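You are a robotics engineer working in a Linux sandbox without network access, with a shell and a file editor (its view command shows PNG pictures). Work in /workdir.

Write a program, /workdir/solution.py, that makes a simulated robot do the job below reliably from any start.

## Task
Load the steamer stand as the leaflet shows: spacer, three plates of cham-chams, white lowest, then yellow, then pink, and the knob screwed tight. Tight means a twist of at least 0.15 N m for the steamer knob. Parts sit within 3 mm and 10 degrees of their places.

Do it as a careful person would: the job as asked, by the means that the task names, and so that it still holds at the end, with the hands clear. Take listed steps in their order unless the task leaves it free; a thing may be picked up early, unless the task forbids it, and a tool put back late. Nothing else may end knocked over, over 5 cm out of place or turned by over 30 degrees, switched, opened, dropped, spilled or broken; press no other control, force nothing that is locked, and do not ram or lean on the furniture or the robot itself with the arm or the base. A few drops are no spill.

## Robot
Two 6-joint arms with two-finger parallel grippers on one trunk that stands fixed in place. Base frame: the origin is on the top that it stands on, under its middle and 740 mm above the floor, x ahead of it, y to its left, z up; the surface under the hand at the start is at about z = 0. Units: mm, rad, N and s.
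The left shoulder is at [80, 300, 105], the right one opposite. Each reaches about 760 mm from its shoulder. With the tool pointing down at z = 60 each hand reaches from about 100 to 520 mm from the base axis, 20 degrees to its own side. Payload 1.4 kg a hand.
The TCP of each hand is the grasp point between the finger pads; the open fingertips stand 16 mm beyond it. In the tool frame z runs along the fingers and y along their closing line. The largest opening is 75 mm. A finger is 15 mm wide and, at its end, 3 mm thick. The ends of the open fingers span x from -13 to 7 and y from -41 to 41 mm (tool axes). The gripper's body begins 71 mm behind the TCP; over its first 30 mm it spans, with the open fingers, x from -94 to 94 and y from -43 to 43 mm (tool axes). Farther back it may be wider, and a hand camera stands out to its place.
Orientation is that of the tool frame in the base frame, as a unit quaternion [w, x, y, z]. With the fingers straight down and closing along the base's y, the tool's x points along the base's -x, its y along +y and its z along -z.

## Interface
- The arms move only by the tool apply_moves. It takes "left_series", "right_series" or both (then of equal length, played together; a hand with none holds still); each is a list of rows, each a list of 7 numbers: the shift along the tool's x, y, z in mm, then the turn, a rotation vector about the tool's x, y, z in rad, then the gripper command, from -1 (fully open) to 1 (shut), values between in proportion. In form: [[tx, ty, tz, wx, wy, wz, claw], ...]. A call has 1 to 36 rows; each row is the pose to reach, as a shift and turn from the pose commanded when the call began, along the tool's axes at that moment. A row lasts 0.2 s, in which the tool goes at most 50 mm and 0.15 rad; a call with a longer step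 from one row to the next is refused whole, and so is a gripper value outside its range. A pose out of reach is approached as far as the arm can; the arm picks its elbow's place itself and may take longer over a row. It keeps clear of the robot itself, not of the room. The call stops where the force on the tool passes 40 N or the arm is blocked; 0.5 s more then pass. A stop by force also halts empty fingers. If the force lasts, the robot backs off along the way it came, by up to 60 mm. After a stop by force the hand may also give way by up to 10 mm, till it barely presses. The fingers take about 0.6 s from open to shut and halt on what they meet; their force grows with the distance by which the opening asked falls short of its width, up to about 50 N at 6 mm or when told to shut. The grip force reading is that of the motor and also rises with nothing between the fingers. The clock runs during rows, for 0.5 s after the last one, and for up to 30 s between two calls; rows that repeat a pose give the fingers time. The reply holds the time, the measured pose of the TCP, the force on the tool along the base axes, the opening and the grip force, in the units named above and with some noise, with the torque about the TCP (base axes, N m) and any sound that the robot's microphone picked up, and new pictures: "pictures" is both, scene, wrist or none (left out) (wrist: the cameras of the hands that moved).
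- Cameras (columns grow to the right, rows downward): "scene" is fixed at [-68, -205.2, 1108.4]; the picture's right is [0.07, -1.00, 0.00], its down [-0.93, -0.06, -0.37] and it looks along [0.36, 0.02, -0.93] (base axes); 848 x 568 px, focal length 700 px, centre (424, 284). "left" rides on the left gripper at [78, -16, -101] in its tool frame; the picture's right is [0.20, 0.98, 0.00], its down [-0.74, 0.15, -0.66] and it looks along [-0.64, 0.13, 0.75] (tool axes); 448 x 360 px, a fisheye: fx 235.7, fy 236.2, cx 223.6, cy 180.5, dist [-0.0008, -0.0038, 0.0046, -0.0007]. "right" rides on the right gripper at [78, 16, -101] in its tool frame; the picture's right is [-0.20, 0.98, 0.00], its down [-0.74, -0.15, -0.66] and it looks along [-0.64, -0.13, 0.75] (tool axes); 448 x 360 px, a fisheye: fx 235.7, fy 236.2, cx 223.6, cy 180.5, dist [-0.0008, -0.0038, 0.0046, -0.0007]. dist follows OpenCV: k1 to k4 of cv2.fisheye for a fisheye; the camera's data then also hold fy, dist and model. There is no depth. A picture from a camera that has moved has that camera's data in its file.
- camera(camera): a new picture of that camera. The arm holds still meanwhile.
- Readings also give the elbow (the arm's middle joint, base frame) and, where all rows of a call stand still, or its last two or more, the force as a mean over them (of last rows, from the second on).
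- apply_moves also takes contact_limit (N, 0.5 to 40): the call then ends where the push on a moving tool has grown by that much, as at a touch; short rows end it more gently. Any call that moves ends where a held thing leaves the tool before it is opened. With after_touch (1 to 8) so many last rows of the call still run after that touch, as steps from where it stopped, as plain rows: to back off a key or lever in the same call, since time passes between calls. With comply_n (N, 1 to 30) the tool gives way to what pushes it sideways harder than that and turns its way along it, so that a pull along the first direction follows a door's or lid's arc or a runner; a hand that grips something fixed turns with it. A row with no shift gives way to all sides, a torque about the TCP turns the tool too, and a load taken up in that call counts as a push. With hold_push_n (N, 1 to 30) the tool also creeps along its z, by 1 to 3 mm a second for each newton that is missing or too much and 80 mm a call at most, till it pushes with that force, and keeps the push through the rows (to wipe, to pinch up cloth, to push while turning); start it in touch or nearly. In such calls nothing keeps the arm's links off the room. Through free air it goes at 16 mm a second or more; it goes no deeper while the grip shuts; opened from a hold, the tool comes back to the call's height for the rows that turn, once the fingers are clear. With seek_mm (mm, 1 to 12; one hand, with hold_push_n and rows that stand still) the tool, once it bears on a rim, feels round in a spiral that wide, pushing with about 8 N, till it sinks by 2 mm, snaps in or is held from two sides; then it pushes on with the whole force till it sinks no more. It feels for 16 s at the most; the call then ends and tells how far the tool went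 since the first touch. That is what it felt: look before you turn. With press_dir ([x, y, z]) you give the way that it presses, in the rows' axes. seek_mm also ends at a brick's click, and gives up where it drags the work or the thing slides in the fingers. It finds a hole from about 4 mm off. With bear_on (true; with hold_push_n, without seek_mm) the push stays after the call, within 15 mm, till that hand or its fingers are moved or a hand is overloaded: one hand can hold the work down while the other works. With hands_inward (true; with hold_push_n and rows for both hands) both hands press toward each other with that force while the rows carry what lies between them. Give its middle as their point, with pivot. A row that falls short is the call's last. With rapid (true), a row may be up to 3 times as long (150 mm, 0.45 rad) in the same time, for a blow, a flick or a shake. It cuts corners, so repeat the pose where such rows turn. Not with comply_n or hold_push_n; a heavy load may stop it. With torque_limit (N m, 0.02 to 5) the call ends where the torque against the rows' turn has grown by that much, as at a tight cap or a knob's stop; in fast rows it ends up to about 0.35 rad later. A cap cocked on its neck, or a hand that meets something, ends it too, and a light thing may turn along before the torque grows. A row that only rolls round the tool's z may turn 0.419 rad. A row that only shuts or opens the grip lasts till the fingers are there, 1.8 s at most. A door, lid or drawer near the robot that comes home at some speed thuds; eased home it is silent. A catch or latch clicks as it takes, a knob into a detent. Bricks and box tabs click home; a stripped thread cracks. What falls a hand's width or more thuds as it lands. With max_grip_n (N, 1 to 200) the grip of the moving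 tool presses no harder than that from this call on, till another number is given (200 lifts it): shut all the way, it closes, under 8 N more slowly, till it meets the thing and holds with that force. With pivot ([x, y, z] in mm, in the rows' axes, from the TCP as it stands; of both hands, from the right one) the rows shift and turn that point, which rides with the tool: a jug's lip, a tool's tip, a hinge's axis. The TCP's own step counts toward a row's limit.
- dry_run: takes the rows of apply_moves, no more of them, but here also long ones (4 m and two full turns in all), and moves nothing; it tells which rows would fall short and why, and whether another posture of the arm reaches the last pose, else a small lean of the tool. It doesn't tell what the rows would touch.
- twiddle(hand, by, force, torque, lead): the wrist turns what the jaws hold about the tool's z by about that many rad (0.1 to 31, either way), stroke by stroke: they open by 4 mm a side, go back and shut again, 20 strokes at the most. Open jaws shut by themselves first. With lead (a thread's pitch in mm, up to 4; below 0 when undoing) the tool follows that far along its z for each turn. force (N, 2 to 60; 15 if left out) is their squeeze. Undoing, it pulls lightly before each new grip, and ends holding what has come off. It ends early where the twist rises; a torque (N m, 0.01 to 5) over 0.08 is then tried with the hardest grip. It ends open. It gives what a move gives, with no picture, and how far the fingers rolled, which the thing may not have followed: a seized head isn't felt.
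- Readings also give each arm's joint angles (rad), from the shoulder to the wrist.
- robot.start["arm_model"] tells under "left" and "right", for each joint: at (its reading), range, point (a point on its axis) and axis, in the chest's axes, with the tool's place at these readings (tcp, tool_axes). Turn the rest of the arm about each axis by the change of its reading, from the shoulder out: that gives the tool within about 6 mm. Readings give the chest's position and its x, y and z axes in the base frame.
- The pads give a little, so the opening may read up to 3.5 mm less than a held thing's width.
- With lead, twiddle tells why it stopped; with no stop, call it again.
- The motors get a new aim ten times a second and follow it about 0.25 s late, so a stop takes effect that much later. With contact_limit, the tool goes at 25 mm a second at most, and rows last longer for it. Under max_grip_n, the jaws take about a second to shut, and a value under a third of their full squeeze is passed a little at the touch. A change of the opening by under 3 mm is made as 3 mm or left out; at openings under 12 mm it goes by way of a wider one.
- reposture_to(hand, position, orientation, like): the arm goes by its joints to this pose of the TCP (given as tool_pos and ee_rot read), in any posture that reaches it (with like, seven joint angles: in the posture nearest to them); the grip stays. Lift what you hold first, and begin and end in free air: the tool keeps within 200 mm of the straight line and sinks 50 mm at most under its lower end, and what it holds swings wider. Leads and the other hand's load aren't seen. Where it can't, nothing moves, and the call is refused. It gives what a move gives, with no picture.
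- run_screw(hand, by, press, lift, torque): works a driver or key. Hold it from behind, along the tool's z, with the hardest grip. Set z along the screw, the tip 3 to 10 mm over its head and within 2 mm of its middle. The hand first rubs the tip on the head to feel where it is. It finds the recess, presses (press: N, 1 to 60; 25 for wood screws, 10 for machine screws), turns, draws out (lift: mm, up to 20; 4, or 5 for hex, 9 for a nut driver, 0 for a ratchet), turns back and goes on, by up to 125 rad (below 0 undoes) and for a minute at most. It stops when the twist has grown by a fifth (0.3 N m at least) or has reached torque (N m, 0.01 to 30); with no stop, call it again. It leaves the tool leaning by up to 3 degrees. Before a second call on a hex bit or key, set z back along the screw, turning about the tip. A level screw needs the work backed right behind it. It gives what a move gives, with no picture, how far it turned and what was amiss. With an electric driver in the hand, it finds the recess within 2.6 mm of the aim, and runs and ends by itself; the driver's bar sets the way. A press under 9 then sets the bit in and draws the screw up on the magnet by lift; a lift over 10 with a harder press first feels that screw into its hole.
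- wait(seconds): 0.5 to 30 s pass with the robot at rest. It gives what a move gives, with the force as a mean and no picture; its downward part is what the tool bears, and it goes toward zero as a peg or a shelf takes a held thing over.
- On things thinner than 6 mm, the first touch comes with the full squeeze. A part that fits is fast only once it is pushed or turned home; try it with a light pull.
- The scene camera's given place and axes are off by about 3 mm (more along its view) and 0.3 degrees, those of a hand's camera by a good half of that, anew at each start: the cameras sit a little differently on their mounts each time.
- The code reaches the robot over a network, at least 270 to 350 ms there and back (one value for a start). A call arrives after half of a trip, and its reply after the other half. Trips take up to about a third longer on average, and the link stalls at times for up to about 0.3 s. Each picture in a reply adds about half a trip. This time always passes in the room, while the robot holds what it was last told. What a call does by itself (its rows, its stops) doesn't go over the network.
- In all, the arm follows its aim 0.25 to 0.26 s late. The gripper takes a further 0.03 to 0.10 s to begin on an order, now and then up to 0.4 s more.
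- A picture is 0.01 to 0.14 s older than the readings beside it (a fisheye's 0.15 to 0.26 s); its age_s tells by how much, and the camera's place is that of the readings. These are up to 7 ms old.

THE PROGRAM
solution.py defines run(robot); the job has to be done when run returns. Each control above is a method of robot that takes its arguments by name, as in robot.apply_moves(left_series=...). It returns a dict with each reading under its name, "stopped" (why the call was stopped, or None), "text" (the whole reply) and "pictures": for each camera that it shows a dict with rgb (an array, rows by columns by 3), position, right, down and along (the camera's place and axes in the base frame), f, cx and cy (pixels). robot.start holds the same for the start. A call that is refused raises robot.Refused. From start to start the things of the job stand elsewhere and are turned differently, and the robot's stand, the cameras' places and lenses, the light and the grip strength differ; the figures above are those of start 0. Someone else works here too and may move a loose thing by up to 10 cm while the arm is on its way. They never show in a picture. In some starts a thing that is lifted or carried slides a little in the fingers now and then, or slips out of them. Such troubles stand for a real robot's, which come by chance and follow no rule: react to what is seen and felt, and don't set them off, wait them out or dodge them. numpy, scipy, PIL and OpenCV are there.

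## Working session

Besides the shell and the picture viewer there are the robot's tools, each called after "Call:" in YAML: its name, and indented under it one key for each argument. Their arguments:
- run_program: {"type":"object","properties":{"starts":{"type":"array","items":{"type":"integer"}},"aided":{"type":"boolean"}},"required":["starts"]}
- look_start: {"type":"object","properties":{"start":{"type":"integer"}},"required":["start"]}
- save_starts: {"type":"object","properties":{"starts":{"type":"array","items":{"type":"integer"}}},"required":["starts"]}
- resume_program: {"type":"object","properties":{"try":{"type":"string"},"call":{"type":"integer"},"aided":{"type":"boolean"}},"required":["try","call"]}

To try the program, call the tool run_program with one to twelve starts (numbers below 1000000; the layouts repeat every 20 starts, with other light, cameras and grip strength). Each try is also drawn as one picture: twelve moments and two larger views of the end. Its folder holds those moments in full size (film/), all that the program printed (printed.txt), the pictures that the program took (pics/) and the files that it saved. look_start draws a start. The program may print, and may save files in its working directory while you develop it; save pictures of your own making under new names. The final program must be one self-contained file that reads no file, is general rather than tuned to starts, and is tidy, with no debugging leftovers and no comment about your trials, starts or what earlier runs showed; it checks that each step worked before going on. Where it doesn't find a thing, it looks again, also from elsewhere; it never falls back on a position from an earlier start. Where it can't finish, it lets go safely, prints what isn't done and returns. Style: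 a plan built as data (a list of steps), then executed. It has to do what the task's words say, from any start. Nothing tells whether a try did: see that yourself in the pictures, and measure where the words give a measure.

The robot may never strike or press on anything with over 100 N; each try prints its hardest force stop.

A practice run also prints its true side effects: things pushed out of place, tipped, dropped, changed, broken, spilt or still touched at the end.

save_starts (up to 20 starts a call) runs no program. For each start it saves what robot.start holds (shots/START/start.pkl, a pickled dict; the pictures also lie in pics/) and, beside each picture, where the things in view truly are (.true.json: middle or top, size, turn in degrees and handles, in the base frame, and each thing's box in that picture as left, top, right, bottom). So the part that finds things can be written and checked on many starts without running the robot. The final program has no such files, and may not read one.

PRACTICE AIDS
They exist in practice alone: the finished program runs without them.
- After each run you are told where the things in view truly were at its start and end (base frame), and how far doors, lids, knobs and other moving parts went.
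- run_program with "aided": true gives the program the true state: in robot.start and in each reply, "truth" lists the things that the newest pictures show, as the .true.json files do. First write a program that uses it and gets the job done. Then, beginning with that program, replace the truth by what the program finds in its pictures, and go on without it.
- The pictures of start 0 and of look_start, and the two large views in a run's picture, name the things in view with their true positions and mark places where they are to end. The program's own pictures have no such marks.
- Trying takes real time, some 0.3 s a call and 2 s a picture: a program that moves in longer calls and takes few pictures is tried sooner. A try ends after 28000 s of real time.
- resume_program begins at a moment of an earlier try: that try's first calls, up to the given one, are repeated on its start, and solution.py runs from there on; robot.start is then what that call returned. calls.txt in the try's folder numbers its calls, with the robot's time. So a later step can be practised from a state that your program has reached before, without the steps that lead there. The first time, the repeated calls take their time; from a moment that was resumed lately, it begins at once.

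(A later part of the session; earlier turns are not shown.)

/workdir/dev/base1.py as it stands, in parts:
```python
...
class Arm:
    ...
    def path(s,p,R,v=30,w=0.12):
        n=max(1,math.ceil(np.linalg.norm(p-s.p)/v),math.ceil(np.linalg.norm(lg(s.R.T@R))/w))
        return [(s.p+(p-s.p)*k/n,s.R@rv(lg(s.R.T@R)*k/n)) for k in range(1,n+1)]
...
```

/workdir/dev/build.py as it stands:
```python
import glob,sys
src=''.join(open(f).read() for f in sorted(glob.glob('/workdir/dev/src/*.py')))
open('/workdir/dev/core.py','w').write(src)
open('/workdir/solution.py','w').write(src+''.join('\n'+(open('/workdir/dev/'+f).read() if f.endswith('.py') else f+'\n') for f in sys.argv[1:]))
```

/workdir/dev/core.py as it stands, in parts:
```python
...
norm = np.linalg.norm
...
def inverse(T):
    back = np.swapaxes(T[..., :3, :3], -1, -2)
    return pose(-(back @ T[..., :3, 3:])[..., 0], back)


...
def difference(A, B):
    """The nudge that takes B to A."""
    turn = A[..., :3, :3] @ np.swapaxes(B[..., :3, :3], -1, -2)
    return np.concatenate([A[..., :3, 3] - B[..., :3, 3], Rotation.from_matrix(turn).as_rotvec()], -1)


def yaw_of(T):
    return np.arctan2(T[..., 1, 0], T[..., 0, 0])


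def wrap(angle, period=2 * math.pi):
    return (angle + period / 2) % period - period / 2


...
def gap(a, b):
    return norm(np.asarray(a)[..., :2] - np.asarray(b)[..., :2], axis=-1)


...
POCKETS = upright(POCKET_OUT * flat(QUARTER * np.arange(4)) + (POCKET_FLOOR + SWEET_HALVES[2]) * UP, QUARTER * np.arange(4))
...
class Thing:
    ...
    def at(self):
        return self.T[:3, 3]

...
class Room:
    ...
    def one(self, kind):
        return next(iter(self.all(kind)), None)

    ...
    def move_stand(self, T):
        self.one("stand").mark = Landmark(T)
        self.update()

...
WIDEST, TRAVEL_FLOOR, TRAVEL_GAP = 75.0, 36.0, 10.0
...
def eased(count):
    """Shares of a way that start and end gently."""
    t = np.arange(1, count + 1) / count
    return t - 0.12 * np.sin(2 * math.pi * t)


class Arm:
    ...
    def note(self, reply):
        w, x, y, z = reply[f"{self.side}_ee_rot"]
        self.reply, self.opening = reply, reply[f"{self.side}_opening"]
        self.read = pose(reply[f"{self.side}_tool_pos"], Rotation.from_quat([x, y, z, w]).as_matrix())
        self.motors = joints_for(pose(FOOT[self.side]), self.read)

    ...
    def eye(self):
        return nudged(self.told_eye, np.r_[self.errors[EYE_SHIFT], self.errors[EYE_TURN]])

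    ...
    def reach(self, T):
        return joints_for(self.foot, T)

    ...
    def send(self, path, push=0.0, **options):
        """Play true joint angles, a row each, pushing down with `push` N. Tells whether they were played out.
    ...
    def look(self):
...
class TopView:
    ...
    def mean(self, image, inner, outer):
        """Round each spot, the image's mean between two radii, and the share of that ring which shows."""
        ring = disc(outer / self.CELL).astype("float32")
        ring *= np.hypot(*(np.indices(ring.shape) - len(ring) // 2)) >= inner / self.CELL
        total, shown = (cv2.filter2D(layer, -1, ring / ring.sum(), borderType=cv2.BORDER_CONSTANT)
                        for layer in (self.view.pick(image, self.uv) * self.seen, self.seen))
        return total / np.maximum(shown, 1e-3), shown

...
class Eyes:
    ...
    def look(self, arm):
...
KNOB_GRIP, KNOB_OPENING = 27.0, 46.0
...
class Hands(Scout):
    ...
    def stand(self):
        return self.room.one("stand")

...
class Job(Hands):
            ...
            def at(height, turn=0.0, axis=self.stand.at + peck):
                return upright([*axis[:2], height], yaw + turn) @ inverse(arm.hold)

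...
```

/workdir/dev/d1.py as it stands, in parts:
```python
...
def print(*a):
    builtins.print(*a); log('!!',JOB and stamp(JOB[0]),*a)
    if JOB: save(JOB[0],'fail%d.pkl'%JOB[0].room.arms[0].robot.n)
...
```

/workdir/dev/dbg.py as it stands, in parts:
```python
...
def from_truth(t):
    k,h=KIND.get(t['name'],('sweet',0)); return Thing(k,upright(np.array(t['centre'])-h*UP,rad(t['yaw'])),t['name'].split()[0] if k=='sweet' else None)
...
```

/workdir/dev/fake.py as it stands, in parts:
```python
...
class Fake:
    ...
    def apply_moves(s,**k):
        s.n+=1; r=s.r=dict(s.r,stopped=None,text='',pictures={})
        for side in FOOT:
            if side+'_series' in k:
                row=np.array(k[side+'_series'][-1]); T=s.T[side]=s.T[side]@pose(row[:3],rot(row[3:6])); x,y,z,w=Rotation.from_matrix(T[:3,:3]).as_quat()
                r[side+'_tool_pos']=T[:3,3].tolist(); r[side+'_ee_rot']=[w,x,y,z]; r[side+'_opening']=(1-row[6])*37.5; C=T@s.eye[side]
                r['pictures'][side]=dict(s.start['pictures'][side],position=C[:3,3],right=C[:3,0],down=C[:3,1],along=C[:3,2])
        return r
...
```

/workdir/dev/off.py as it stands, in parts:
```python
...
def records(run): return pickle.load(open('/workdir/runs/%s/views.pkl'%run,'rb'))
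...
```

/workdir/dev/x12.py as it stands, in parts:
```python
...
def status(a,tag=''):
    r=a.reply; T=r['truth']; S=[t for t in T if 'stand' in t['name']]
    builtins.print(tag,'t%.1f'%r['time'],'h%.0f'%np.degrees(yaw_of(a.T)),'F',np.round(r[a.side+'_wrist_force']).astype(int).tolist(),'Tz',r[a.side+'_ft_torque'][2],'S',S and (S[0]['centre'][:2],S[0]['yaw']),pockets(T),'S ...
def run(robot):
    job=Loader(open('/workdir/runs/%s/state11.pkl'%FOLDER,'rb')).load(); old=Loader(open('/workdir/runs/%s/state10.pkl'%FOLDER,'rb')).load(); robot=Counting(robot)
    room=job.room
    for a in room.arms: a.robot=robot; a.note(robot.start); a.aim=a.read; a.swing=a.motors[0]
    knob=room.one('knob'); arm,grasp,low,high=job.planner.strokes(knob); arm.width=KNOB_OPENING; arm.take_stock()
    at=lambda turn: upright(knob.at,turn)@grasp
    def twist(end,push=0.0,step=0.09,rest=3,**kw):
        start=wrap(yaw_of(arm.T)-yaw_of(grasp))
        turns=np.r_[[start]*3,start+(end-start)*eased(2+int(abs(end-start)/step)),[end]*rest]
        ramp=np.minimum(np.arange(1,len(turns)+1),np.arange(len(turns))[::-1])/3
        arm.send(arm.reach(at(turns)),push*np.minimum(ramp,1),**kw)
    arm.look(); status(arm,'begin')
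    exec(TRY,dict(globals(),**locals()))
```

```bash
cd /workdir/dev; python3 - <<'EOF'
s=open('x12.py').read()
s=s.replace("    knob=room.one('knob');","    room.move_stand(old.stand.T)\n    for a,b in zip(room.arms,old.room.arms): a.errors=b.errors\n    knob=room.one('knob');")
s=s.replace("    arm.look(); status(arm,'begin')","""    def flick(end,push=0.0,step=0.14,rest=1,lead=2,early=0,**kw):
        start=wrap(yaw_of(arm.T)-yaw_of(grasp)); n=1+int(abs(end-start)/step)
        turns=np.r_[[start]*3,start+(end-start)*eased(n),[end]*(rest+2)]
        P=push*np.interp(np.arange(len(turns)),[-1,2,n+rest+2-lead,n+rest+2],[0,1,1,0]); W=np.where(np.arange(len(turns))>=n+rest+2-early,KNOB_OPENING,0)
        got=[]; keep=arm.send_aims; arm.send_aims=lambda aims,**k: got.append(aims)
        arm.send(arm.reach(at(turns)),P); arm.send_aims=keep; aims=got[0]
        rows=np.c_[difference(inverse(arm.aim)@aims,np.eye(4)),1-2*W/WIDEST]
        builtins.print('rows',len(rows),'max',norm(np.diff(rows[:,:3],axis=0),axis=1).max().round(),norm(difference(aims[1:],aims[:-1])[:,3:],axis=1).max().round(2))
        arm.note(robot.apply_moves(**{arm.side+'_series':rows.tolist()},max_grip_n=50,pictures='wrist',**kw)); arm.aim=aims[-1]; arm.width=KNOB_OPENING
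    def rel(): return 'rel%d'%-wrap(np.degrees(yaw_of(arm.T)-yaw_of(at(high)))-[t for t in arm.reply['truth'] if 'stand' in t['name']][0]['yaw']+S0,360)
    arm.look(); status(arm,'begin'); S0=[t for t in arm.reply['truth'] if 'stand' in t['name']][0]['yaw']""")
open('x12.py','w').write(s)
EOF
python3 build.py dbg.py d1.py x12.py "FOLDER='057_start22'" "TRY='''
arm.grip(0,50,4)
flick(high-rad(58),0,0.11); status(arm,'flick '+rel())
arm.look(); status(arm,'open')
robot.wait(seconds=10); arm.look(); status(arm,'waited')
arm.grip(0,50,4); arm.look(); status(arm,'gripped')
robot.wait(seconds=3); arm.look(); status(arm,'waited')
'''"
```

```text
(no output)
```

Call:
resume_program:
  try: "057_start22"
  call: 689
  aided: true

```text
start 22: the program crashed; ended at 1655 s after 4 calls; force stops 0; side effects: st knob is still touched; picture: runs/062_start22/film.png
truly, at the start (base frame, mm): steamer stand middle [343.0, 70.0, 84.0], turned -91.0 degrees; spacer sleeve middle [238.0, 18.0, 12.0], turned 56.0 degrees; steamer plate middle [338.0, 289.0, 20.0], turned -13.0 degrees; white cham-cham middle [498.0, -177.0, 10.0], turned 104.0 degrees; white cham-cham middle [145.0, -31.0, 10.0], turned 27.0 degrees; white cham-cham middle [206.0, -100.0, 10.0], turned 76.0 degrees; white cham-cham middle [294.0, -27.0, 10.0], turned -176.0 degrees; steamer plate middle [418.0, 510.0, 20.0], turned -156.0 degrees; yellow cham-cham middle [506.0, -270.0, 10.0], turned -170.0 degrees; yellow cham-cham middle [289.0, -231.0, 22.0], turned 16.0 degrees; yellow cham-cham middle [169.0, 144.0, 10.0], turned 18.0 degrees; yellow cham-cham middle [346.0, -82.0, 22.0], turned 49.0 degrees; steamer plate middle [577.0, 246.0, 20.0], turned -81.0 degrees; pink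 cham-cham middle [442.0, -210.0, 22.0], turned -106.0 degrees; pink cham-cham middle [211.0, -296.0, 10.0], turned 17.0 degrees; pink cham-cham middle [380.0, -205.0, 22.0], turned -151.0 degrees
truly, at the end (base frame, mm): steamer stand middle [349.0, 72.0, 84.0], turned -37.0 degrees; steamer plate middle [349.0, 71.0, 55.0], turned -36.0 degrees; white cham-cham middle [387.0, 45.0, 50.0], turned 144.0 degrees; white cham-cham middle [323.0, 35.0, 48.0], turned -126.0 degrees; steamer plate middle [349.0, 71.0, 95.0], turned 144.0 degrees; yellow cham-cham middle [386.0, 45.0, 89.0], turned -35.0 degrees; yellow cham-cham middle [323.0, 34.0, 88.0], turned 54.0 degrees; steamer plate middle [349.0, 71.0, 135.0], turned -127.0 degrees; pink cham-cham middle [321.0, 35.0, 128.0], turned -127.0 degrees; pink cham-cham middle [312.0, 99.0, 127.0], turned 142.0 degrees; pink cham-cham middle [376.0, 109.0, 128.0], turned -126.0 degrees; pink cham-cham middle [386.0, 45.0, 129.0], turned 143.0 degrees; steamer knob middle [349.0, 72.0, 171.0], turned -41.0 degrees; dough board middle [363.0, -180.0, 6.0], turned -90.0 degrees; steamer leaflet middle [652.0, -114.0, 133.0], turned -89.0 degrees; pot lid middle [208.0, -465.0, 10.0], turned 90.0 degrees
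begin t1652.5 h-163 F [0, 0, 0] Tz 0.0 S ([349.0, 72.0], -37.0) t1 p0:0,-1 p1:-1,2 p2:1,1 p3:0,0 | t1 y1:-1,1 y2:-1,1 | t2 w0:0,1 w3:-2,0 
rows 16 max 3.0 0.17
Traceback (most recent call last):
  File "solution.py", line 2793, in run
    exec(TRY,dict(globals(),**locals()))
    ~~~~^^^^^^^^^^^^^^^^^^^^^^^^^^^^^^^^
  File "<string>", line 3, in <module>
  File "solution.py", line 2790, in flick
    arm.note(robot.apply_moves(**{arm.side+'_series':rows.tolist()},max_grip_n=50,pictures='wrist',**kw)); arm.aim=aims[-1]; arm.width=KNOB_OPENING
             ~~~~~~~~~~~~~~~~~^^^^^^^^^^^^^^^^^^^^^^^^^^^^^^^^^^^^^^^^^^^^^^^^^^^^^^^^^^^^^^^^^^^^^^^^^^
  File "solution.py", line 2683, in g
    s.n+=1; r=f(**kw); s.time=r.get('time',0)
              ~^^^^^^
Refused: row 8 steps farther than a row can; nothing moved
```

```bash
cd /workdir/dev; sed -i 's/start+(end-start)\*eased(n),\[end\]\*(rest+2)/start+(end-start)*trap(n),[end]*(rest+2)/; s/; n=1+int(abs(end-start)\/step)$/; n=2+int(abs(end-start)\/step)/' x12.py; cat >> x12.py <<'EOF'
def trap(n):
    v=np.ones(n); v[[0,-1]]=0.5; return np.cumsum(v)/v.sum()
EOF
python3 build.py dbg.py d1.py x12.py "FOLDER='057_start22'" "TRY='''
arm.grip(0,50,4)
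flick(high-rad(58),0,0.13); status(arm,'flick '+rel())
arm.look(); status(arm,'open')
robot.wait(seconds=10); arm.look(); status(arm,'waited')
arm.grip(0,50,4); arm.look(); status(arm,'gripped')
robot.wait(seconds=3); arm.look(); status(arm,'waited')
'''"
```

```text
(no output)
```

Call:
resume_program:
  try: "057_start22"
  call: 689
  aided: true

```text
start 22: the program ran to its end; ended at 1681 s after 11 calls; force stops 0; side effects: st knob is still touched; picture: runs/063_start22/film.png
truly, at the start (base frame, mm): steamer stand middle [343.0, 70.0, 84.0], turned -91.0 degrees; spacer sleeve middle [238.0, 18.0, 12.0], turned 56.0 degrees; steamer plate middle [338.0, 289.0, 20.0], turned -13.0 degrees; white cham-cham middle [498.0, -177.0, 10.0], turned 104.0 degrees; white cham-cham middle [145.0, -31.0, 10.0], turned 27.0 degrees; white cham-cham middle [206.0, -100.0, 10.0], turned 76.0 degrees; white cham-cham middle [294.0, -27.0, 10.0], turned -176.0 degrees; steamer plate middle [418.0, 510.0, 20.0], turned -156.0 degrees; yellow cham-cham middle [506.0, -270.0, 10.0], turned -170.0 degrees; yellow cham-cham middle [289.0, -231.0, 22.0], turned 16.0 degrees; yellow cham-cham middle [169.0, 144.0, 10.0], turned 18.0 degrees; yellow cham-cham middle [346.0, -82.0, 22.0], turned 49.0 degrees; steamer plate middle [577.0, 246.0, 20.0], turned -81.0 degrees; pink cham-cham middle [442.0, -210.0, 22.0], turned -106.0 degrees; pink cham-cham middle [211.0, -296.0, 10.0], turned 17.0 degrees; pink cham-cham middle [380.0, -205.0, 22.0], turned -151.0 degrees
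truly, at the end (base frame, mm): steamer stand middle [353.0, 74.0, 84.0], turned -49.0 degrees; steamer plate middle [353.0, 74.0, 55.0], turned -49.0 degrees; white cham-cham middle [383.0, 40.0, 50.0], turned 131.0 degrees; white cham-cham middle [321.0, 107.0, 47.0], turned 132.0 degrees; steamer plate middle [352.0, 74.0, 95.0], turned 132.0 degrees; yellow cham-cham middle [322.0, 108.0, 87.0], turned 132.0 degrees; yellow cham-cham middle [379.0, 38.0, 89.0], turned -49.0 degrees; yellow cham-cham middle [324.0, 47.0, 88.0], turned 42.0 degrees; steamer plate middle [352.0, 74.0, 135.0], turned -140.0 degrees; pink cham-cham middle [310.0, 42.0, 128.0], turned -140.0 degrees; pink cham-cham middle [319.0, 107.0, 128.0], turned 130.0 degrees; pink cham-cham middle [394.0, 107.0, 128.0], turned -140.0 degrees; pink cham-cham middle [385.0, 41.0, 129.0], turned 130.0 degrees; steamer knob middle [353.0, 74.0, 171.0], turned -93.0 degrees; dough board middle [363.0, -180.0, 6.0], turned -90.0 degrees; steamer leaflet middle [652.0, -114.0, 133.0], turned -89.0 degrees
begin t1652.5 h-163 F [0, 0, 0] Tz 0.0 S ([349.0, 72.0], -37.0) t1 p0:0,-1 p1:-1,2 p2:1,1 p3:0,0 | t1 y1:-1,1 y2:-1,1 | t2 w0:0,1 w3:-2,0 
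rows 15 max 3.0 0.13
flick rel45 t1658.6 h139 F [-1, 0, 0] Tz 0.03 S ([353.0, 74.0], -49.0) t1 p0:0,0 p1:-1,1 p2:1,1 p3:-1,0 | t1 y0:-1,0 y1:-1,1 y2:0,0 | t2 w0:0,1 w2:0,3 
open t1659.8 h139 F [-1, -1, 0] Tz 0.02 S ([353.0, 74.0], -49.0) t1 p0:0,0 p1:-1,1 p2:1,1 p3:-1,0 | t1 y0:-1,0 y1:-1,1 y2:0,0 | t2 w0:0,1 w2:0,3 
waited t1671.9 h139 F [0, 0, 0] Tz 0.07 S ([353.0, 74.0], -49.0) t1 p0:0,0 p1:-1,1 p2:1,1 p3:-1,0 | t1 y0:-1,0 y1:-1,1 y2:0,0 | t2 w0:0,1 w2:0,3 
gripped t1675.1 h139 F [-1, 0, 0] Tz 0.04 S ([353.0, 74.0], -49.0) t1 p0:0,0 p1:-1,0 p2:1,0 p3:-1,0 | t1 y0:-1,0 y1:0,0 y2:0,0 | t2 w0:0,1 w2:0,3 
waited t1680.2 h139 F [-1, 0, 0] Tz 0.0 S ([353.0, 74.0], -49.0) t1 p0:7,-2 p1:0,4 p2:7,-2 p3:0,4 | t1 y0:-1,0 y1:-6,1 y2:-1,-4 | t2 w0:-1,0 w2:0,3
```

```bash
cd /workdir/dev; python3 build.py dbg.py d1.py x12.py "FOLDER='057_start22'" "TRY='''
arm.grip(0,50,4)
flick(low,14,0.135,rapid=True); status(arm,'flick '+rel())
robot.wait(seconds=3); arm.look(); status(arm,'waited')
'''"
```

```text
(no output)
```

Call:
resume_program:
  try: "057_start22"
  call: 689
  aided: true

```text
start 22: the program ran to its end; ended at 1665 s after 6 calls; force stops 0; side effects: none; picture: runs/064_start22/film.png
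truly, at the start (base frame, mm): steamer stand middle [343.0, 70.0, 84.0], turned -91.0 degrees; spacer sleeve middle [238.0, 18.0, 12.0], turned 56.0 degrees; steamer plate middle [338.0, 289.0, 20.0], turned -13.0 degrees; white cham-cham middle [498.0, -177.0, 10.0], turned 104.0 degrees; white cham-cham middle [145.0, -31.0, 10.0], turned 27.0 degrees; white cham-cham middle [206.0, -100.0, 10.0], turned 76.0 degrees; white cham-cham middle [294.0, -27.0, 10.0], turned -176.0 degrees; steamer plate middle [418.0, 510.0, 20.0], turned -156.0 degrees; yellow cham-cham middle [506.0, -270.0, 10.0], turned -170.0 degrees; yellow cham-cham middle [289.0, -231.0, 22.0], turned 16.0 degrees; yellow cham-cham middle [169.0, 144.0, 10.0], turned 18.0 degrees; yellow cham-cham middle [346.0, -82.0, 22.0], turned 49.0 degrees; steamer plate middle [577.0, 246.0, 20.0], turned -81.0 degrees; pink cham-cham middle [442.0, -210.0, 22.0], turned -106.0 degrees; pink cham-cham middle [211.0, -296.0, 10.0], turned 17.0 degrees; pink cham-cham middle [380.0, -205.0, 22.0], turned -151.0 degrees
truly, at the end (base frame, mm): steamer stand middle [355.0, 73.0, 84.0], turned -71.0 degrees; steamer plate middle [355.0, 73.0, 55.0], turned -71.0 degrees; white cham-cham middle [370.0, 30.0, 50.0], turned 109.0 degrees; white cham-cham middle [338.0, 116.0, 47.0], turned 110.0 degrees; steamer plate middle [354.0, 73.0, 95.0], turned 109.0 degrees; yellow cham-cham middle [343.0, 117.0, 87.0], turned 109.0 degrees; yellow cham-cham middle [364.0, 34.0, 89.0], turned -71.0 degrees; yellow cham-cham middle [318.0, 59.0, 88.0], turned 19.0 degrees; steamer plate middle [354.0, 73.0, 135.0], turned -162.0 degrees; pink cham-cham middle [303.0, 60.0, 128.0], turned -162.0 degrees; pink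 cham-cham middle [335.0, 122.0, 128.0], turned 108.0 degrees; pink cham-cham middle [406.0, 86.0, 128.0], turned -162.0 degrees; pink cham-cham middle [372.0, 29.0, 129.0], turned 108.0 degrees; steamer knob middle [355.0, 73.0, 171.0], turned -145.0 degrees; dough board middle [363.0, -180.0, 6.0], turned -90.0 degrees; steamer leaflet middle [652.0, -114.0, 133.0], turned -89.0 degrees
begin t1652.5 h-163 F [0, 0, 0] Tz 0.0 S ([349.0, 72.0], -37.0) t1 p0:0,-1 p1:-1,2 p2:1,1 p3:0,0 | t1 y1:-1,1 y2:-1,1 | t2 w0:0,1 w3:-2,0 
rows 22 max 30.0 0.15
flick rel75 t1659.9 h87 F [-3, 1, -1] Tz 0.02 S ([355.0, 73.0], -71.0) t1 p0:7,-3 p1:0,4 p2:7,-1 p3:2,3 | t1 y0:-1,-3 y1:-6,1 y2:-2,-2 | t2 w0:0,0 w2:0,2 
waited t1664.9 h87 F [0, 0, 0] Tz 0.0 S ([355.0, 73.0], -71.0) t1 p0:7,-3 p1:1,4 p2:7,-4 p3:6,3 | t1 y0:-1,-4 y1:-7,2 y2:-6,-3 | t2 w0:0,0 w2:0,2
```

```bash
cd /workdir/dev; python3 build.py dbg.py d1.py x12.py "FOLDER='057_start22'" "TRY='''
arm.grip(0,50,4)
flick(low,14,0.25,rapid=True); status(arm,'flick '+rel())
robot.wait(seconds=3); arm.look(); status(arm,'waited')
'''"
```

```text
(no output)
```

Call:
resume_program:
  try: "057_start22"
  call: 689
  aided: true

```text
start 22: the program ran to its end; ended at 1664 s after 6 calls; force stops 0; side effects: none; picture: runs/065_start22/film.png
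truly, at the start (base frame, mm): steamer stand middle [343.0, 70.0, 84.0], turned -91.0 degrees; spacer sleeve middle [238.0, 18.0, 12.0], turned 56.0 degrees; steamer plate middle [338.0, 289.0, 20.0], turned -13.0 degrees; white cham-cham middle [498.0, -177.0, 10.0], turned 104.0 degrees; white cham-cham middle [145.0, -31.0, 10.0], turned 27.0 degrees; white cham-cham middle [206.0, -100.0, 10.0], turned 76.0 degrees; white cham-cham middle [294.0, -27.0, 10.0], turned -176.0 degrees; steamer plate middle [418.0, 510.0, 20.0], turned -156.0 degrees; yellow cham-cham middle [506.0, -270.0, 10.0], turned -170.0 degrees; yellow cham-cham middle [289.0, -231.0, 22.0], turned 16.0 degrees; yellow cham-cham middle [169.0, 144.0, 10.0], turned 18.0 degrees; yellow cham-cham middle [346.0, -82.0, 22.0], turned 49.0 degrees; steamer plate middle [577.0, 246.0, 20.0], turned -81.0 degrees; pink cham-cham middle [442.0, -210.0, 22.0], turned -106.0 degrees; pink cham-cham middle [211.0, -296.0, 10.0], turned 17.0 degrees; pink cham-cham middle [380.0, -205.0, 22.0], turned -151.0 degrees
truly, at the end (base frame, mm): steamer stand middle [355.0, 72.0, 84.0], turned -73.0 degrees; steamer plate middle [355.0, 72.0, 55.0], turned -73.0 degrees; white cham-cham middle [369.0, 29.0, 50.0], turned 107.0 degrees; white cham-cham middle [340.0, 115.0, 47.0], turned 108.0 degrees; steamer plate middle [355.0, 72.0, 95.0], turned 108.0 degrees; yellow cham-cham middle [341.0, 115.0, 87.0], turned 108.0 degrees; yellow cham-cham middle [369.0, 29.0, 89.0], turned -72.0 degrees; steamer plate middle [355.0, 72.0, 135.0], turned -164.0 degrees; pink cham-cham middle [311.0, 59.0, 128.0], turned -164.0 degrees; pink cham-cham middle [342.0, 116.0, 128.0], turned 105.0 degrees; pink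 cham-cham middle [402.0, 87.0, 128.0], turned -163.0 degrees; pink cham-cham middle [369.0, 29.0, 129.0], turned 106.0 degrees; steamer knob middle [355.0, 72.0, 171.0], turned -142.0 degrees; dough board middle [363.0, -180.0, 6.0], turned -90.0 degrees; steamer leaflet middle [652.0, -114.0, 133.0], turned -89.0 degrees; pot lid middle [208.0, -465.0, 10.0], turned 90.0 degrees
begin t1652.5 h-163 F [0, 0, 0] Tz 0.03 S ([349.0, 72.0], -37.0) t1 p0:0,-1 p1:-1,2 p2:1,1 p3:0,0 | t1 y1:-1,1 y2:-1,1 | t2 w0:0,1 w3:-2,0 
rows 15 max 32.0 0.24
flick rel73 t1658.4 h87 F [0, 0, -1] Tz 0.04 S ([355.0, 72.0], -73.0) t1 p0:0,0 p1:-1,2 p2:1,2 p3:0,0 | t1 y0:-1,0 y1:-1,0 y2:-1,0 | t2 w0:-1,1 w2:0,2 
waited t1663.5 h87 F [-1, 0, -2] Tz 0.02 S ([355.0, 72.0], -73.0) t1 p0:0,0 p1:-1,2 p2:3,1 p3:0,0 | t1 y0:-1,0 y1:-1,0 y2:-1,0 | t2 w0:-1,1 w2:0,2
```

```bash
cd /workdir/dev; python3 build.py dbg.py d1.py x12.py "FOLDER='057_start22'" "TRY='''
arm.grip(0,50,4)
flick(low,17,0.3,rest=2,lead=2,rapid=True); status(arm,'flick '+rel())
robot.wait(seconds=3); arm.look(); status(arm,'waited')
robot.wait(seconds=10); arm.look(); status(arm,'waited')
'''"
```

```text
(no output)
```

Call:
resume_program:
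  try: "057_start22"
  call: 689
  aided: true

```text
start 22: the program ran to its end; ended at 1676 s after 8 calls; force stops 0; side effects: none; picture: runs/066_start22/film.png
truly, at the start (base frame, mm): steamer stand middle [343.0, 70.0, 84.0], turned -91.0 degrees; spacer sleeve middle [238.0, 18.0, 12.0], turned 56.0 degrees; steamer plate middle [338.0, 289.0, 20.0], turned -13.0 degrees; white cham-cham middle [498.0, -177.0, 10.0], turned 104.0 degrees; white cham-cham middle [145.0, -31.0, 10.0], turned 27.0 degrees; white cham-cham middle [206.0, -100.0, 10.0], turned 76.0 degrees; white cham-cham middle [294.0, -27.0, 10.0], turned -176.0 degrees; steamer plate middle [418.0, 510.0, 20.0], turned -156.0 degrees; yellow cham-cham middle [506.0, -270.0, 10.0], turned -170.0 degrees; yellow cham-cham middle [289.0, -231.0, 22.0], turned 16.0 degrees; yellow cham-cham middle [169.0, 144.0, 10.0], turned 18.0 degrees; yellow cham-cham middle [346.0, -82.0, 22.0], turned 49.0 degrees; steamer plate middle [577.0, 246.0, 20.0], turned -81.0 degrees; pink cham-cham middle [442.0, -210.0, 22.0], turned -106.0 degrees; pink cham-cham middle [211.0, -296.0, 10.0], turned 17.0 degrees; pink cham-cham middle [380.0, -205.0, 22.0], turned -151.0 degrees
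truly, at the end (base frame, mm): steamer stand middle [357.0, 72.0, 84.0], turned -67.0 degrees; steamer plate middle [357.0, 72.0, 55.0], turned -67.0 degrees; white cham-cham middle [375.0, 31.0, 50.0], turned 113.0 degrees; white cham-cham middle [337.0, 114.0, 47.0], turned 114.0 degrees; steamer plate middle [357.0, 72.0, 95.0], turned 113.0 degrees; yellow cham-cham middle [342.0, 115.0, 87.0], turned 113.0 degrees; yellow cham-cham middle [370.0, 33.0, 89.0], turned -67.0 degrees; yellow cham-cham middle [322.0, 55.0, 88.0], turned 23.0 degrees; steamer plate middle [357.0, 72.0, 135.0], turned -158.0 degrees; pink cham-cham middle [306.0, 56.0, 128.0], turned -158.0 degrees; pink cham-cham middle [333.0, 120.0, 128.0], turned 112.0 degrees; pink cham-cham middle [407.0, 89.0, 128.0], turned -158.0 degrees; pink cham-cham middle [377.0, 30.0, 129.0], turned 112.0 degrees; steamer knob middle [357.0, 72.0, 171.0], turned -147.0 degrees; dough board middle [363.0, -180.0, 6.0], turned -90.0 degrees; steamer leaflet middle [652.0, -114.0, 133.0], turned -89.0 degrees
begin t1652.5 h-163 F [0, 0, 0] Tz 0.03 S ([349.0, 72.0], -37.0) t1 p0:0,-1 p1:-1,2 p2:1,1 p3:0,0 | t1 y1:-1,1 y2:-1,1 | t2 w0:0,1 w3:-2,0 
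rows 15 max 34.0 0.27
flick rel79 t1658.4 h87 F [0, 0, -1] Tz 0.04 S ([357.0, 72.0], -67.0) t1 p0:6,-4 p1:0,4 p2:7,-1 p3:2,3 | t1 y0:-1,-4 y1:-7,2 y2:-2,-2 | t2 w0:-1,1 w2:0,2 
waited t1663.5 h87 F [-1, 0, -2] Tz 0.02 S ([357.0, 72.0], -67.0) t1 p0:7,-4 p1:0,3 p2:7,-3 p3:7,4 | t1 y0:-1,-3 y1:-7,2 y2:-5,-3 | t2 w0:-1,1 w2:0,2 
waited t1675.6 h87 F [-1, 0, 0] Tz 0.02 S ([357.0, 72.0], -67.0) t1 p0:7,-4 p1:0,3 p2:7,-3 p3:7,4 | t1 y0:-1,-3 y1:-7,2 y2:-5,-3 | t2 w0:-1,1 w2:0,2
```

```bash
cd /workdir/dev; cat > t134.py <<'EOF'
exec(open('off.py').read())
import glob,os
def lean(T,p):
    C=np.array([np.array(t['centre'])-p['centre'] for t in T if 'cham' in t['name'] and gap(t['centre'],p['centre'])<90 and abs(t['centre'][2]-p['centre'][2])<20])
    if len(C)<3: return '?'
    a=np.linalg.lstsq(np.c_[C[:,:2],np.ones(len(C))],C[:,2],rcond=None)[0]; return '%d'%np.degrees(math.atan2(-a[1],-a[0]))
for run in sys.argv[1:]:
    R=records(run); W=[r for r in R if 'watch' in r['tag']]; print(run)
    for r in W[::3]+W[-2:]:
        T=r['truth']; S=[t for t in T if 'stand' in t['name']]; Q=[t for t in T if 'sleeve' in t['name']]
        P=sorted([t for t in T if 'plate' in t['name']],key=lambda t:t['centre'][2])
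        print('  t%d S%d'%(r['time'],S[0]['yaw']),['%+d/%d'%(wrap(p['yaw']-S[0]['yaw'],90),p['tilt']) for p in Q],' '.join('%+d/%d@%s'%(wrap(p['yaw']-S[0]['yaw'],90),p['tilt'],lean(T,p)) for p in P))
print(T[0],P[0])
EOF
python3 t134.py 057_start22 057_start99 051_start124 051_start128 057_start79
```

```text
057_start22
  t1267 S-36 ['-1/3'] +6/1@148 +7/0@151 +6/0@-180
  t1324 S-36 ['-2/3'] +4/1@148 +5/1@149 +4/0@-93
  t1382 S-36 ['-2/3'] +3/1@147 +4/1@148 +3/1@-79
  t1440 S-36 ['-1/3'] +3/1@146 +4/1@148 +2/1@-76
  t1497 S-37 ['-1/3'] +2/2@144 +2/1@145 +1/1@144
  t1554 S-37 ['-1/3'] +1/2@144 +2/1@145 +0/1@143
  t1615 S-37 ['+0/3'] +1/2@144 +2/1@145 +0/1@143
  t1668 S-67 ['+0/4'] +0/2@112 +1/1@116 -1/0@105
  t1648 S-37 ['+0/3'] +1/2@143 +1/1@145 +0/1@143
  t1668 S-67 ['+0/4'] +0/2@112 +1/1@116 -1/0@105
057_start99
  t1461 S-85 ['+0/3'] -5/1@90 -6/1@89 -6/0@43
  t1521 S-86 ['+1/3'] -3/1@91 -4/1@90 -4/1@44
  t1578 S-86 ['+1/3'] -3/1@91 -3/1@91 -4/1@45
  t1634 S-86 ['+1/3'] -2/1@92 -2/1@91 -2/1@92
  t1691 S-86 ['+1/3'] +0/2@93 -1/1@93 -1/1@94
  t1748 S-86 ['+1/3'] +0/2@93 +0/2@94 +0/1@94
  t1806 S-86 ['+0/3'] +0/2@93 +0/2@94 +0/2@94
  t1859 S-118 ['+0/4'] -1/2@61 -1/2@61 -1/1@62
  t1839 S-86 ['+0/3'] +0/2@93 +0/2@94 +0/2@76
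  t1859 S-118 ['+0/4'] -1/2@61 -1/2@61 -1/1@62
051_start124
  t1340 S-87 ['-2/3'] +4/1@96 -4/1@88 +3/1@94
  t1399 S-87 ['-1/3'] +3/1@96 -4/1@87 +2/1@94
  t1458 S-87 ['-1/3'] +3/1@96 -5/1@88 +2/1@94
  t1519 S-87 ['+0/3'] +3/1@96 -4/1@88 +2/1@94
  t1579 S-87 ['+0/3'] +3/1@95 -4/1@88 +2/1@94
  t1636 S-87 ['+0/3'] +3/1@95 -4/1@88 +2/1@94
  t1697 S-87 ['+0/3'] +2/1@94 -4/1@88 +2/1@94
  t1748 S-123 ['+0/4'] +2/1@59 -4/0@52 +2/0@59
  t1729 S-87 ['+0/3'] +2/1@94 -4/1@88 +2/1@94
  t1748 S-123 ['+0/4'] +2/1@59 -4/0@52 +2/0@59
051_start128
  t1291 S-81 ['+0/3'] -2/2@98 -1/1@71 -1/1@71
  t1351 S-81 ['+0/3'] -1/2@99 +0/1@100 +0/1@97
  t1410 S-82 ['+1/3'] +0/2@117 +1/1@100 +0/1@97
  t1472 S-82 ['+1/3'] +0/2@117 +1/1@100 +0/1@97
  t1532 S-82 ['+1/3'] +0/2@117 +1/1@100 +0/1@97
  t1591 S-82 ['+0/3'] +0/2@117 +1/2@99 +0/2@97
  t1655 S-82 ['+0/3'] +0/2@117 +1/2@99 +0/2@97
  t1709 S-117 ['+0/4'] +0/2@82 +0/1@63 -1/1@61
  t1688 S-82 ['+0/3'] +0/2@117 +1/2@99 +0/1@97
  t1709 S-117 ['+0/4'] +0/2@82 +0/1@63 -1/1@61
057_start79
  t1627 S-86 ['+1/3'] -4/1@90 -4/1@88 -5/1@44
  t1687 S-86 ['+1/3'] -3/1@91 -4/1@89 -4/1@89
  t1747 S-86 ['+1/3'] -2/1@92 -3/1@90 -3/1@91
  t1808 S-86 ['+1/3'] -2/2@92 -2/1@91 -2/1@92
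  t1868 S-86 ['+1/3'] +0/2@93 -1/1@93 +0/1@93
  t1931 S-86 ['+0/3'] +0/2@93 -1/2@92 +0/2@93
  t1993 S-86 ['+0/3'] +0/2@93 -1/2@92 +0/2@75
  t2047 S-121 ['+0/4'] +0/2@59 -1/2@58 +0/1@59
  t2026 S-86 ['+0/3'] +0/2@93 -1/2@92 +0/2@75
  t2047 S-121 ['+0/4'] +0/2@59 -1/2@58 +0/1@59
{'name': 'steamer stand', 'centre': [392.0, 384.0, 84.0], 'size': [120.0, 120.0, 168.0], 'yaw': -121.0, 'tilt': 0, 'foot_top_z': [0.0, 168.0]} {'name': 'steamer plate', 'centre': [391.0, 384.0, 55.0], 'size': [160.0, 160.0, 40.0], 'yaw': 59.0, 'tilt': 2, 'foot_top_z': [33.0, 78.0]}
```

```bash
cd /workdir/dev; cat >> x12.py <<'EOF'
def config(a):
    T=a.reply['truth']; S=[t for t in T if 'stand' in t['name']]; P=sorted([t for t in T if 'plate' in t['name']],key=lambda t:t['centre'][2])
    return ' '.join('%+d/%d'%(wrap(p['yaw']-S[0]['yaw'],90),p['tilt']) for p in P)
EOF
python3 build.py dbg.py d1.py x12.py "FOLDER='057_start22'" "TRY='''
arm.grip(0,50,4)
for k in range(6):
    robot.wait(seconds=30); arm.look(); builtins.print(config(arm))
twist(low,14,pictures='wrist'); status(arm,'twist '+rel())
arm.grip(KNOB_OPENING,200,3); arm.look(); status(arm,'open')
robot.wait(seconds=3); arm.look(); status(arm,'waited '+config(arm))
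'''"
```

```text
(no output)
```

Call:
resume_program:
  try: "057_start22"
  call: 689
  aided: true

```text
start 22: the program ran to its end; ended at 1862 s after 20 calls; force stops 0; side effects: none; picture: runs/067_start22/film.png
truly, at the start (base frame, mm): steamer stand middle [343.0, 70.0, 84.0], turned -91.0 degrees; spacer sleeve middle [238.0, 18.0, 12.0], turned 56.0 degrees; steamer plate middle [338.0, 289.0, 20.0], turned -13.0 degrees; white cham-cham middle [498.0, -177.0, 10.0], turned 104.0 degrees; white cham-cham middle [145.0, -31.0, 10.0], turned 27.0 degrees; white cham-cham middle [206.0, -100.0, 10.0], turned 76.0 degrees; white cham-cham middle [294.0, -27.0, 10.0], turned -176.0 degrees; steamer plate middle [418.0, 510.0, 20.0], turned -156.0 degrees; yellow cham-cham middle [506.0, -270.0, 10.0], turned -170.0 degrees; yellow cham-cham middle [289.0, -231.0, 22.0], turned 16.0 degrees; yellow cham-cham middle [169.0, 144.0, 10.0], turned 18.0 degrees; yellow cham-cham middle [346.0, -82.0, 22.0], turned 49.0 degrees; steamer plate middle [577.0, 246.0, 20.0], turned -81.0 degrees; pink cham-cham middle [442.0, -210.0, 22.0], turned -106.0 degrees; pink cham-cham middle [211.0, -296.0, 10.0], turned 17.0 degrees; pink cham-cham middle [380.0, -205.0, 22.0], turned -151.0 degrees
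truly, at the end (base frame, mm): steamer stand middle [355.0, 72.0, 84.0], turned -70.0 degrees; steamer plate middle [354.0, 72.0, 55.0], turned -71.0 degrees; white cham-cham middle [371.0, 29.0, 50.0], turned 110.0 degrees; white cham-cham middle [337.0, 115.0, 47.0], turned 110.0 degrees; steamer plate middle [354.0, 72.0, 95.0], turned 110.0 degrees; yellow cham-cham middle [339.0, 114.0, 87.0], turned 110.0 degrees; yellow cham-cham middle [370.0, 29.0, 89.0], turned -70.0 degrees; steamer plate middle [354.0, 72.0, 135.0], turned -161.0 degrees; pink cham-cham middle [311.0, 57.0, 128.0], turned -160.0 degrees; pink cham-cham middle [339.0, 115.0, 127.0], turned 108.0 degrees; pink cham-cham middle [397.0, 88.0, 128.0], turned -160.0 degrees; pink cham-cham middle [370.0, 30.0, 129.0], turned 109.0 degrees; steamer knob middle [355.0, 72.0, 171.0], turned -148.0 degrees; dough board middle [363.0, -180.0, 6.0], turned -90.0 degrees; steamer leaflet middle [652.0, -114.0, 133.0], turned -89.0 degrees; pot lid middle [208.0, -465.0, 10.0], turned 90.0 degrees
begin t1652.5 h-163 F [0, 0, 0] Tz 0.03 S ([349.0, 72.0], -37.0) t1 p0:0,-1 p1:-1,2 p2:1,1 p3:0,0 | t1 y1:-1,1 y2:-1,1 | t2 w0:0,1 w3:-2,0 
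+0/2 +1/2 +0/1
+0/2 +1/2 +0/1
+0/2 +1/2 +0/1
+0/2 +0/2 -1/1
+0/2 +0/2 +0/1
+0/2 +0/2 +0/1
twist rel76 t1854.0 h87 F [-2, -2, -2] Tz 0.0 S ([354.0, 72.0], -70.0) t1 p0:0,0 p1:-1,1 p2:0,1 p3:0,1 | t2 y0:0,0 y1:0,0 y2:0,0 | t2 w0:0,1 w2:0,2 
open t1856.8 h87 F [-1, 0, 0] Tz 0.04 S ([355.0, 72.0], -70.0) t1 p0:0,0 p1:-1,1 p2:0,1 p3:0,0 | t1 y0:-1,0 y1:0,0 y2:0,0 | t2 w0:0,2 w2:0,2 
waited -1/2 +0/1 -1/1 t1861.9 h87 F [0, 0, -1] Tz 0.04 S ([355.0, 72.0], -70.0) t1 p0:0,0 p1:-1,1 p2:0,1 p3:0,0 | t1 y0:-1,0 y1:0,0 y2:0,0 | t2 w0:0,2 w2:0,2
```

```bash
cd /workdir/dev; cat > t135.py <<'EOF'
exec(open('off.py').read())
import glob,os
def pk(T):
    P=[t for t in T if 'plate' in t['name'] and t['centre'][2]>40]; out={}
    for p in P:
        F=inverse(from_truth(p).T)
        for t in T:
            if 'cham' in t['name'] and gap(t['centre'],p['centre'])<90 and abs(t['centre'][2]-p['centre'][2])<20:
                X=F@from_truth(t).T; k=gap(POCKETS[:,:3,3],X[:3,3]).argmin(); D=inverse(POCKETS[k])@X; out[t['name'][0]+str(k)]=D[:2,3]
    return out
for d in sorted(glob.glob('../runs/05[017]_*')+glob.glob('../runs/047_*')):
    run=os.path.basename(d)
    try: R=records(run)
    except Exception: continue
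    W=[r for r in R if 'watch' in r['tag']]
    if len(W)<5: continue
    A=[pk(r['truth']) for r in W[-8:-1]]; B=pk(W[-1]['truth'])
    print(run,' '.join('%s:%.1f,%.1f>%.0f,%.0f'%(k,*np.mean([a[k] for a in A if k in a],0),*B[k]) for k in sorted(B) if any(k in a for a in A) and (norm(np.mean([a[k] for a in A if k in a],0)-B[k])>1.3 or norm(B[k])>2.2)))
EOF
python3 t135.py
```

```text
047_start88 p0:-1.7,-1.4>-2,-2
050_start106 
051_start123 p0:0.0,-0.2>1,1 y0:1.0,-1.3>1,-2
051_start124 w2:-0.8,-0.2>0,1 y0:-0.0,1.8>1,3 y1:1.0,-0.8>2,-1
051_start125 p3:1.0,0.1>0,1 w1:0.0,-1.1>-1,-0
051_start128 y0:-2.4,1.3>-3,1
051_start129 p3:1.1,0.8>2,2
051_start130 w2:0.0,0.6>1,2
051_start131 p2:0.2,-0.2>0,-1
057_start22 p0:-0.5,-0.4>7,-3 p2:0.6,1.3>8,2 p3:0.3,0.0>7,3 y0:-0.2,-0.8>-4,-4 y1:-0.8,0.0>-8,0 y2:-0.7,0.4>-7,-3 y3:1.4,0.4>-7,4
057_start39 w1:0.3,-0.8>1,1 y1:-1.2,0.5>0,0 y3:0.4,0.6>0,2
057_start79 w0:-0.0,-1.8>2,1 w1:-0.9,-0.1>2,-0 w2:1.0,-2.1>0,-4 w3:0.1,-0.2>2,2
057_start99 
```

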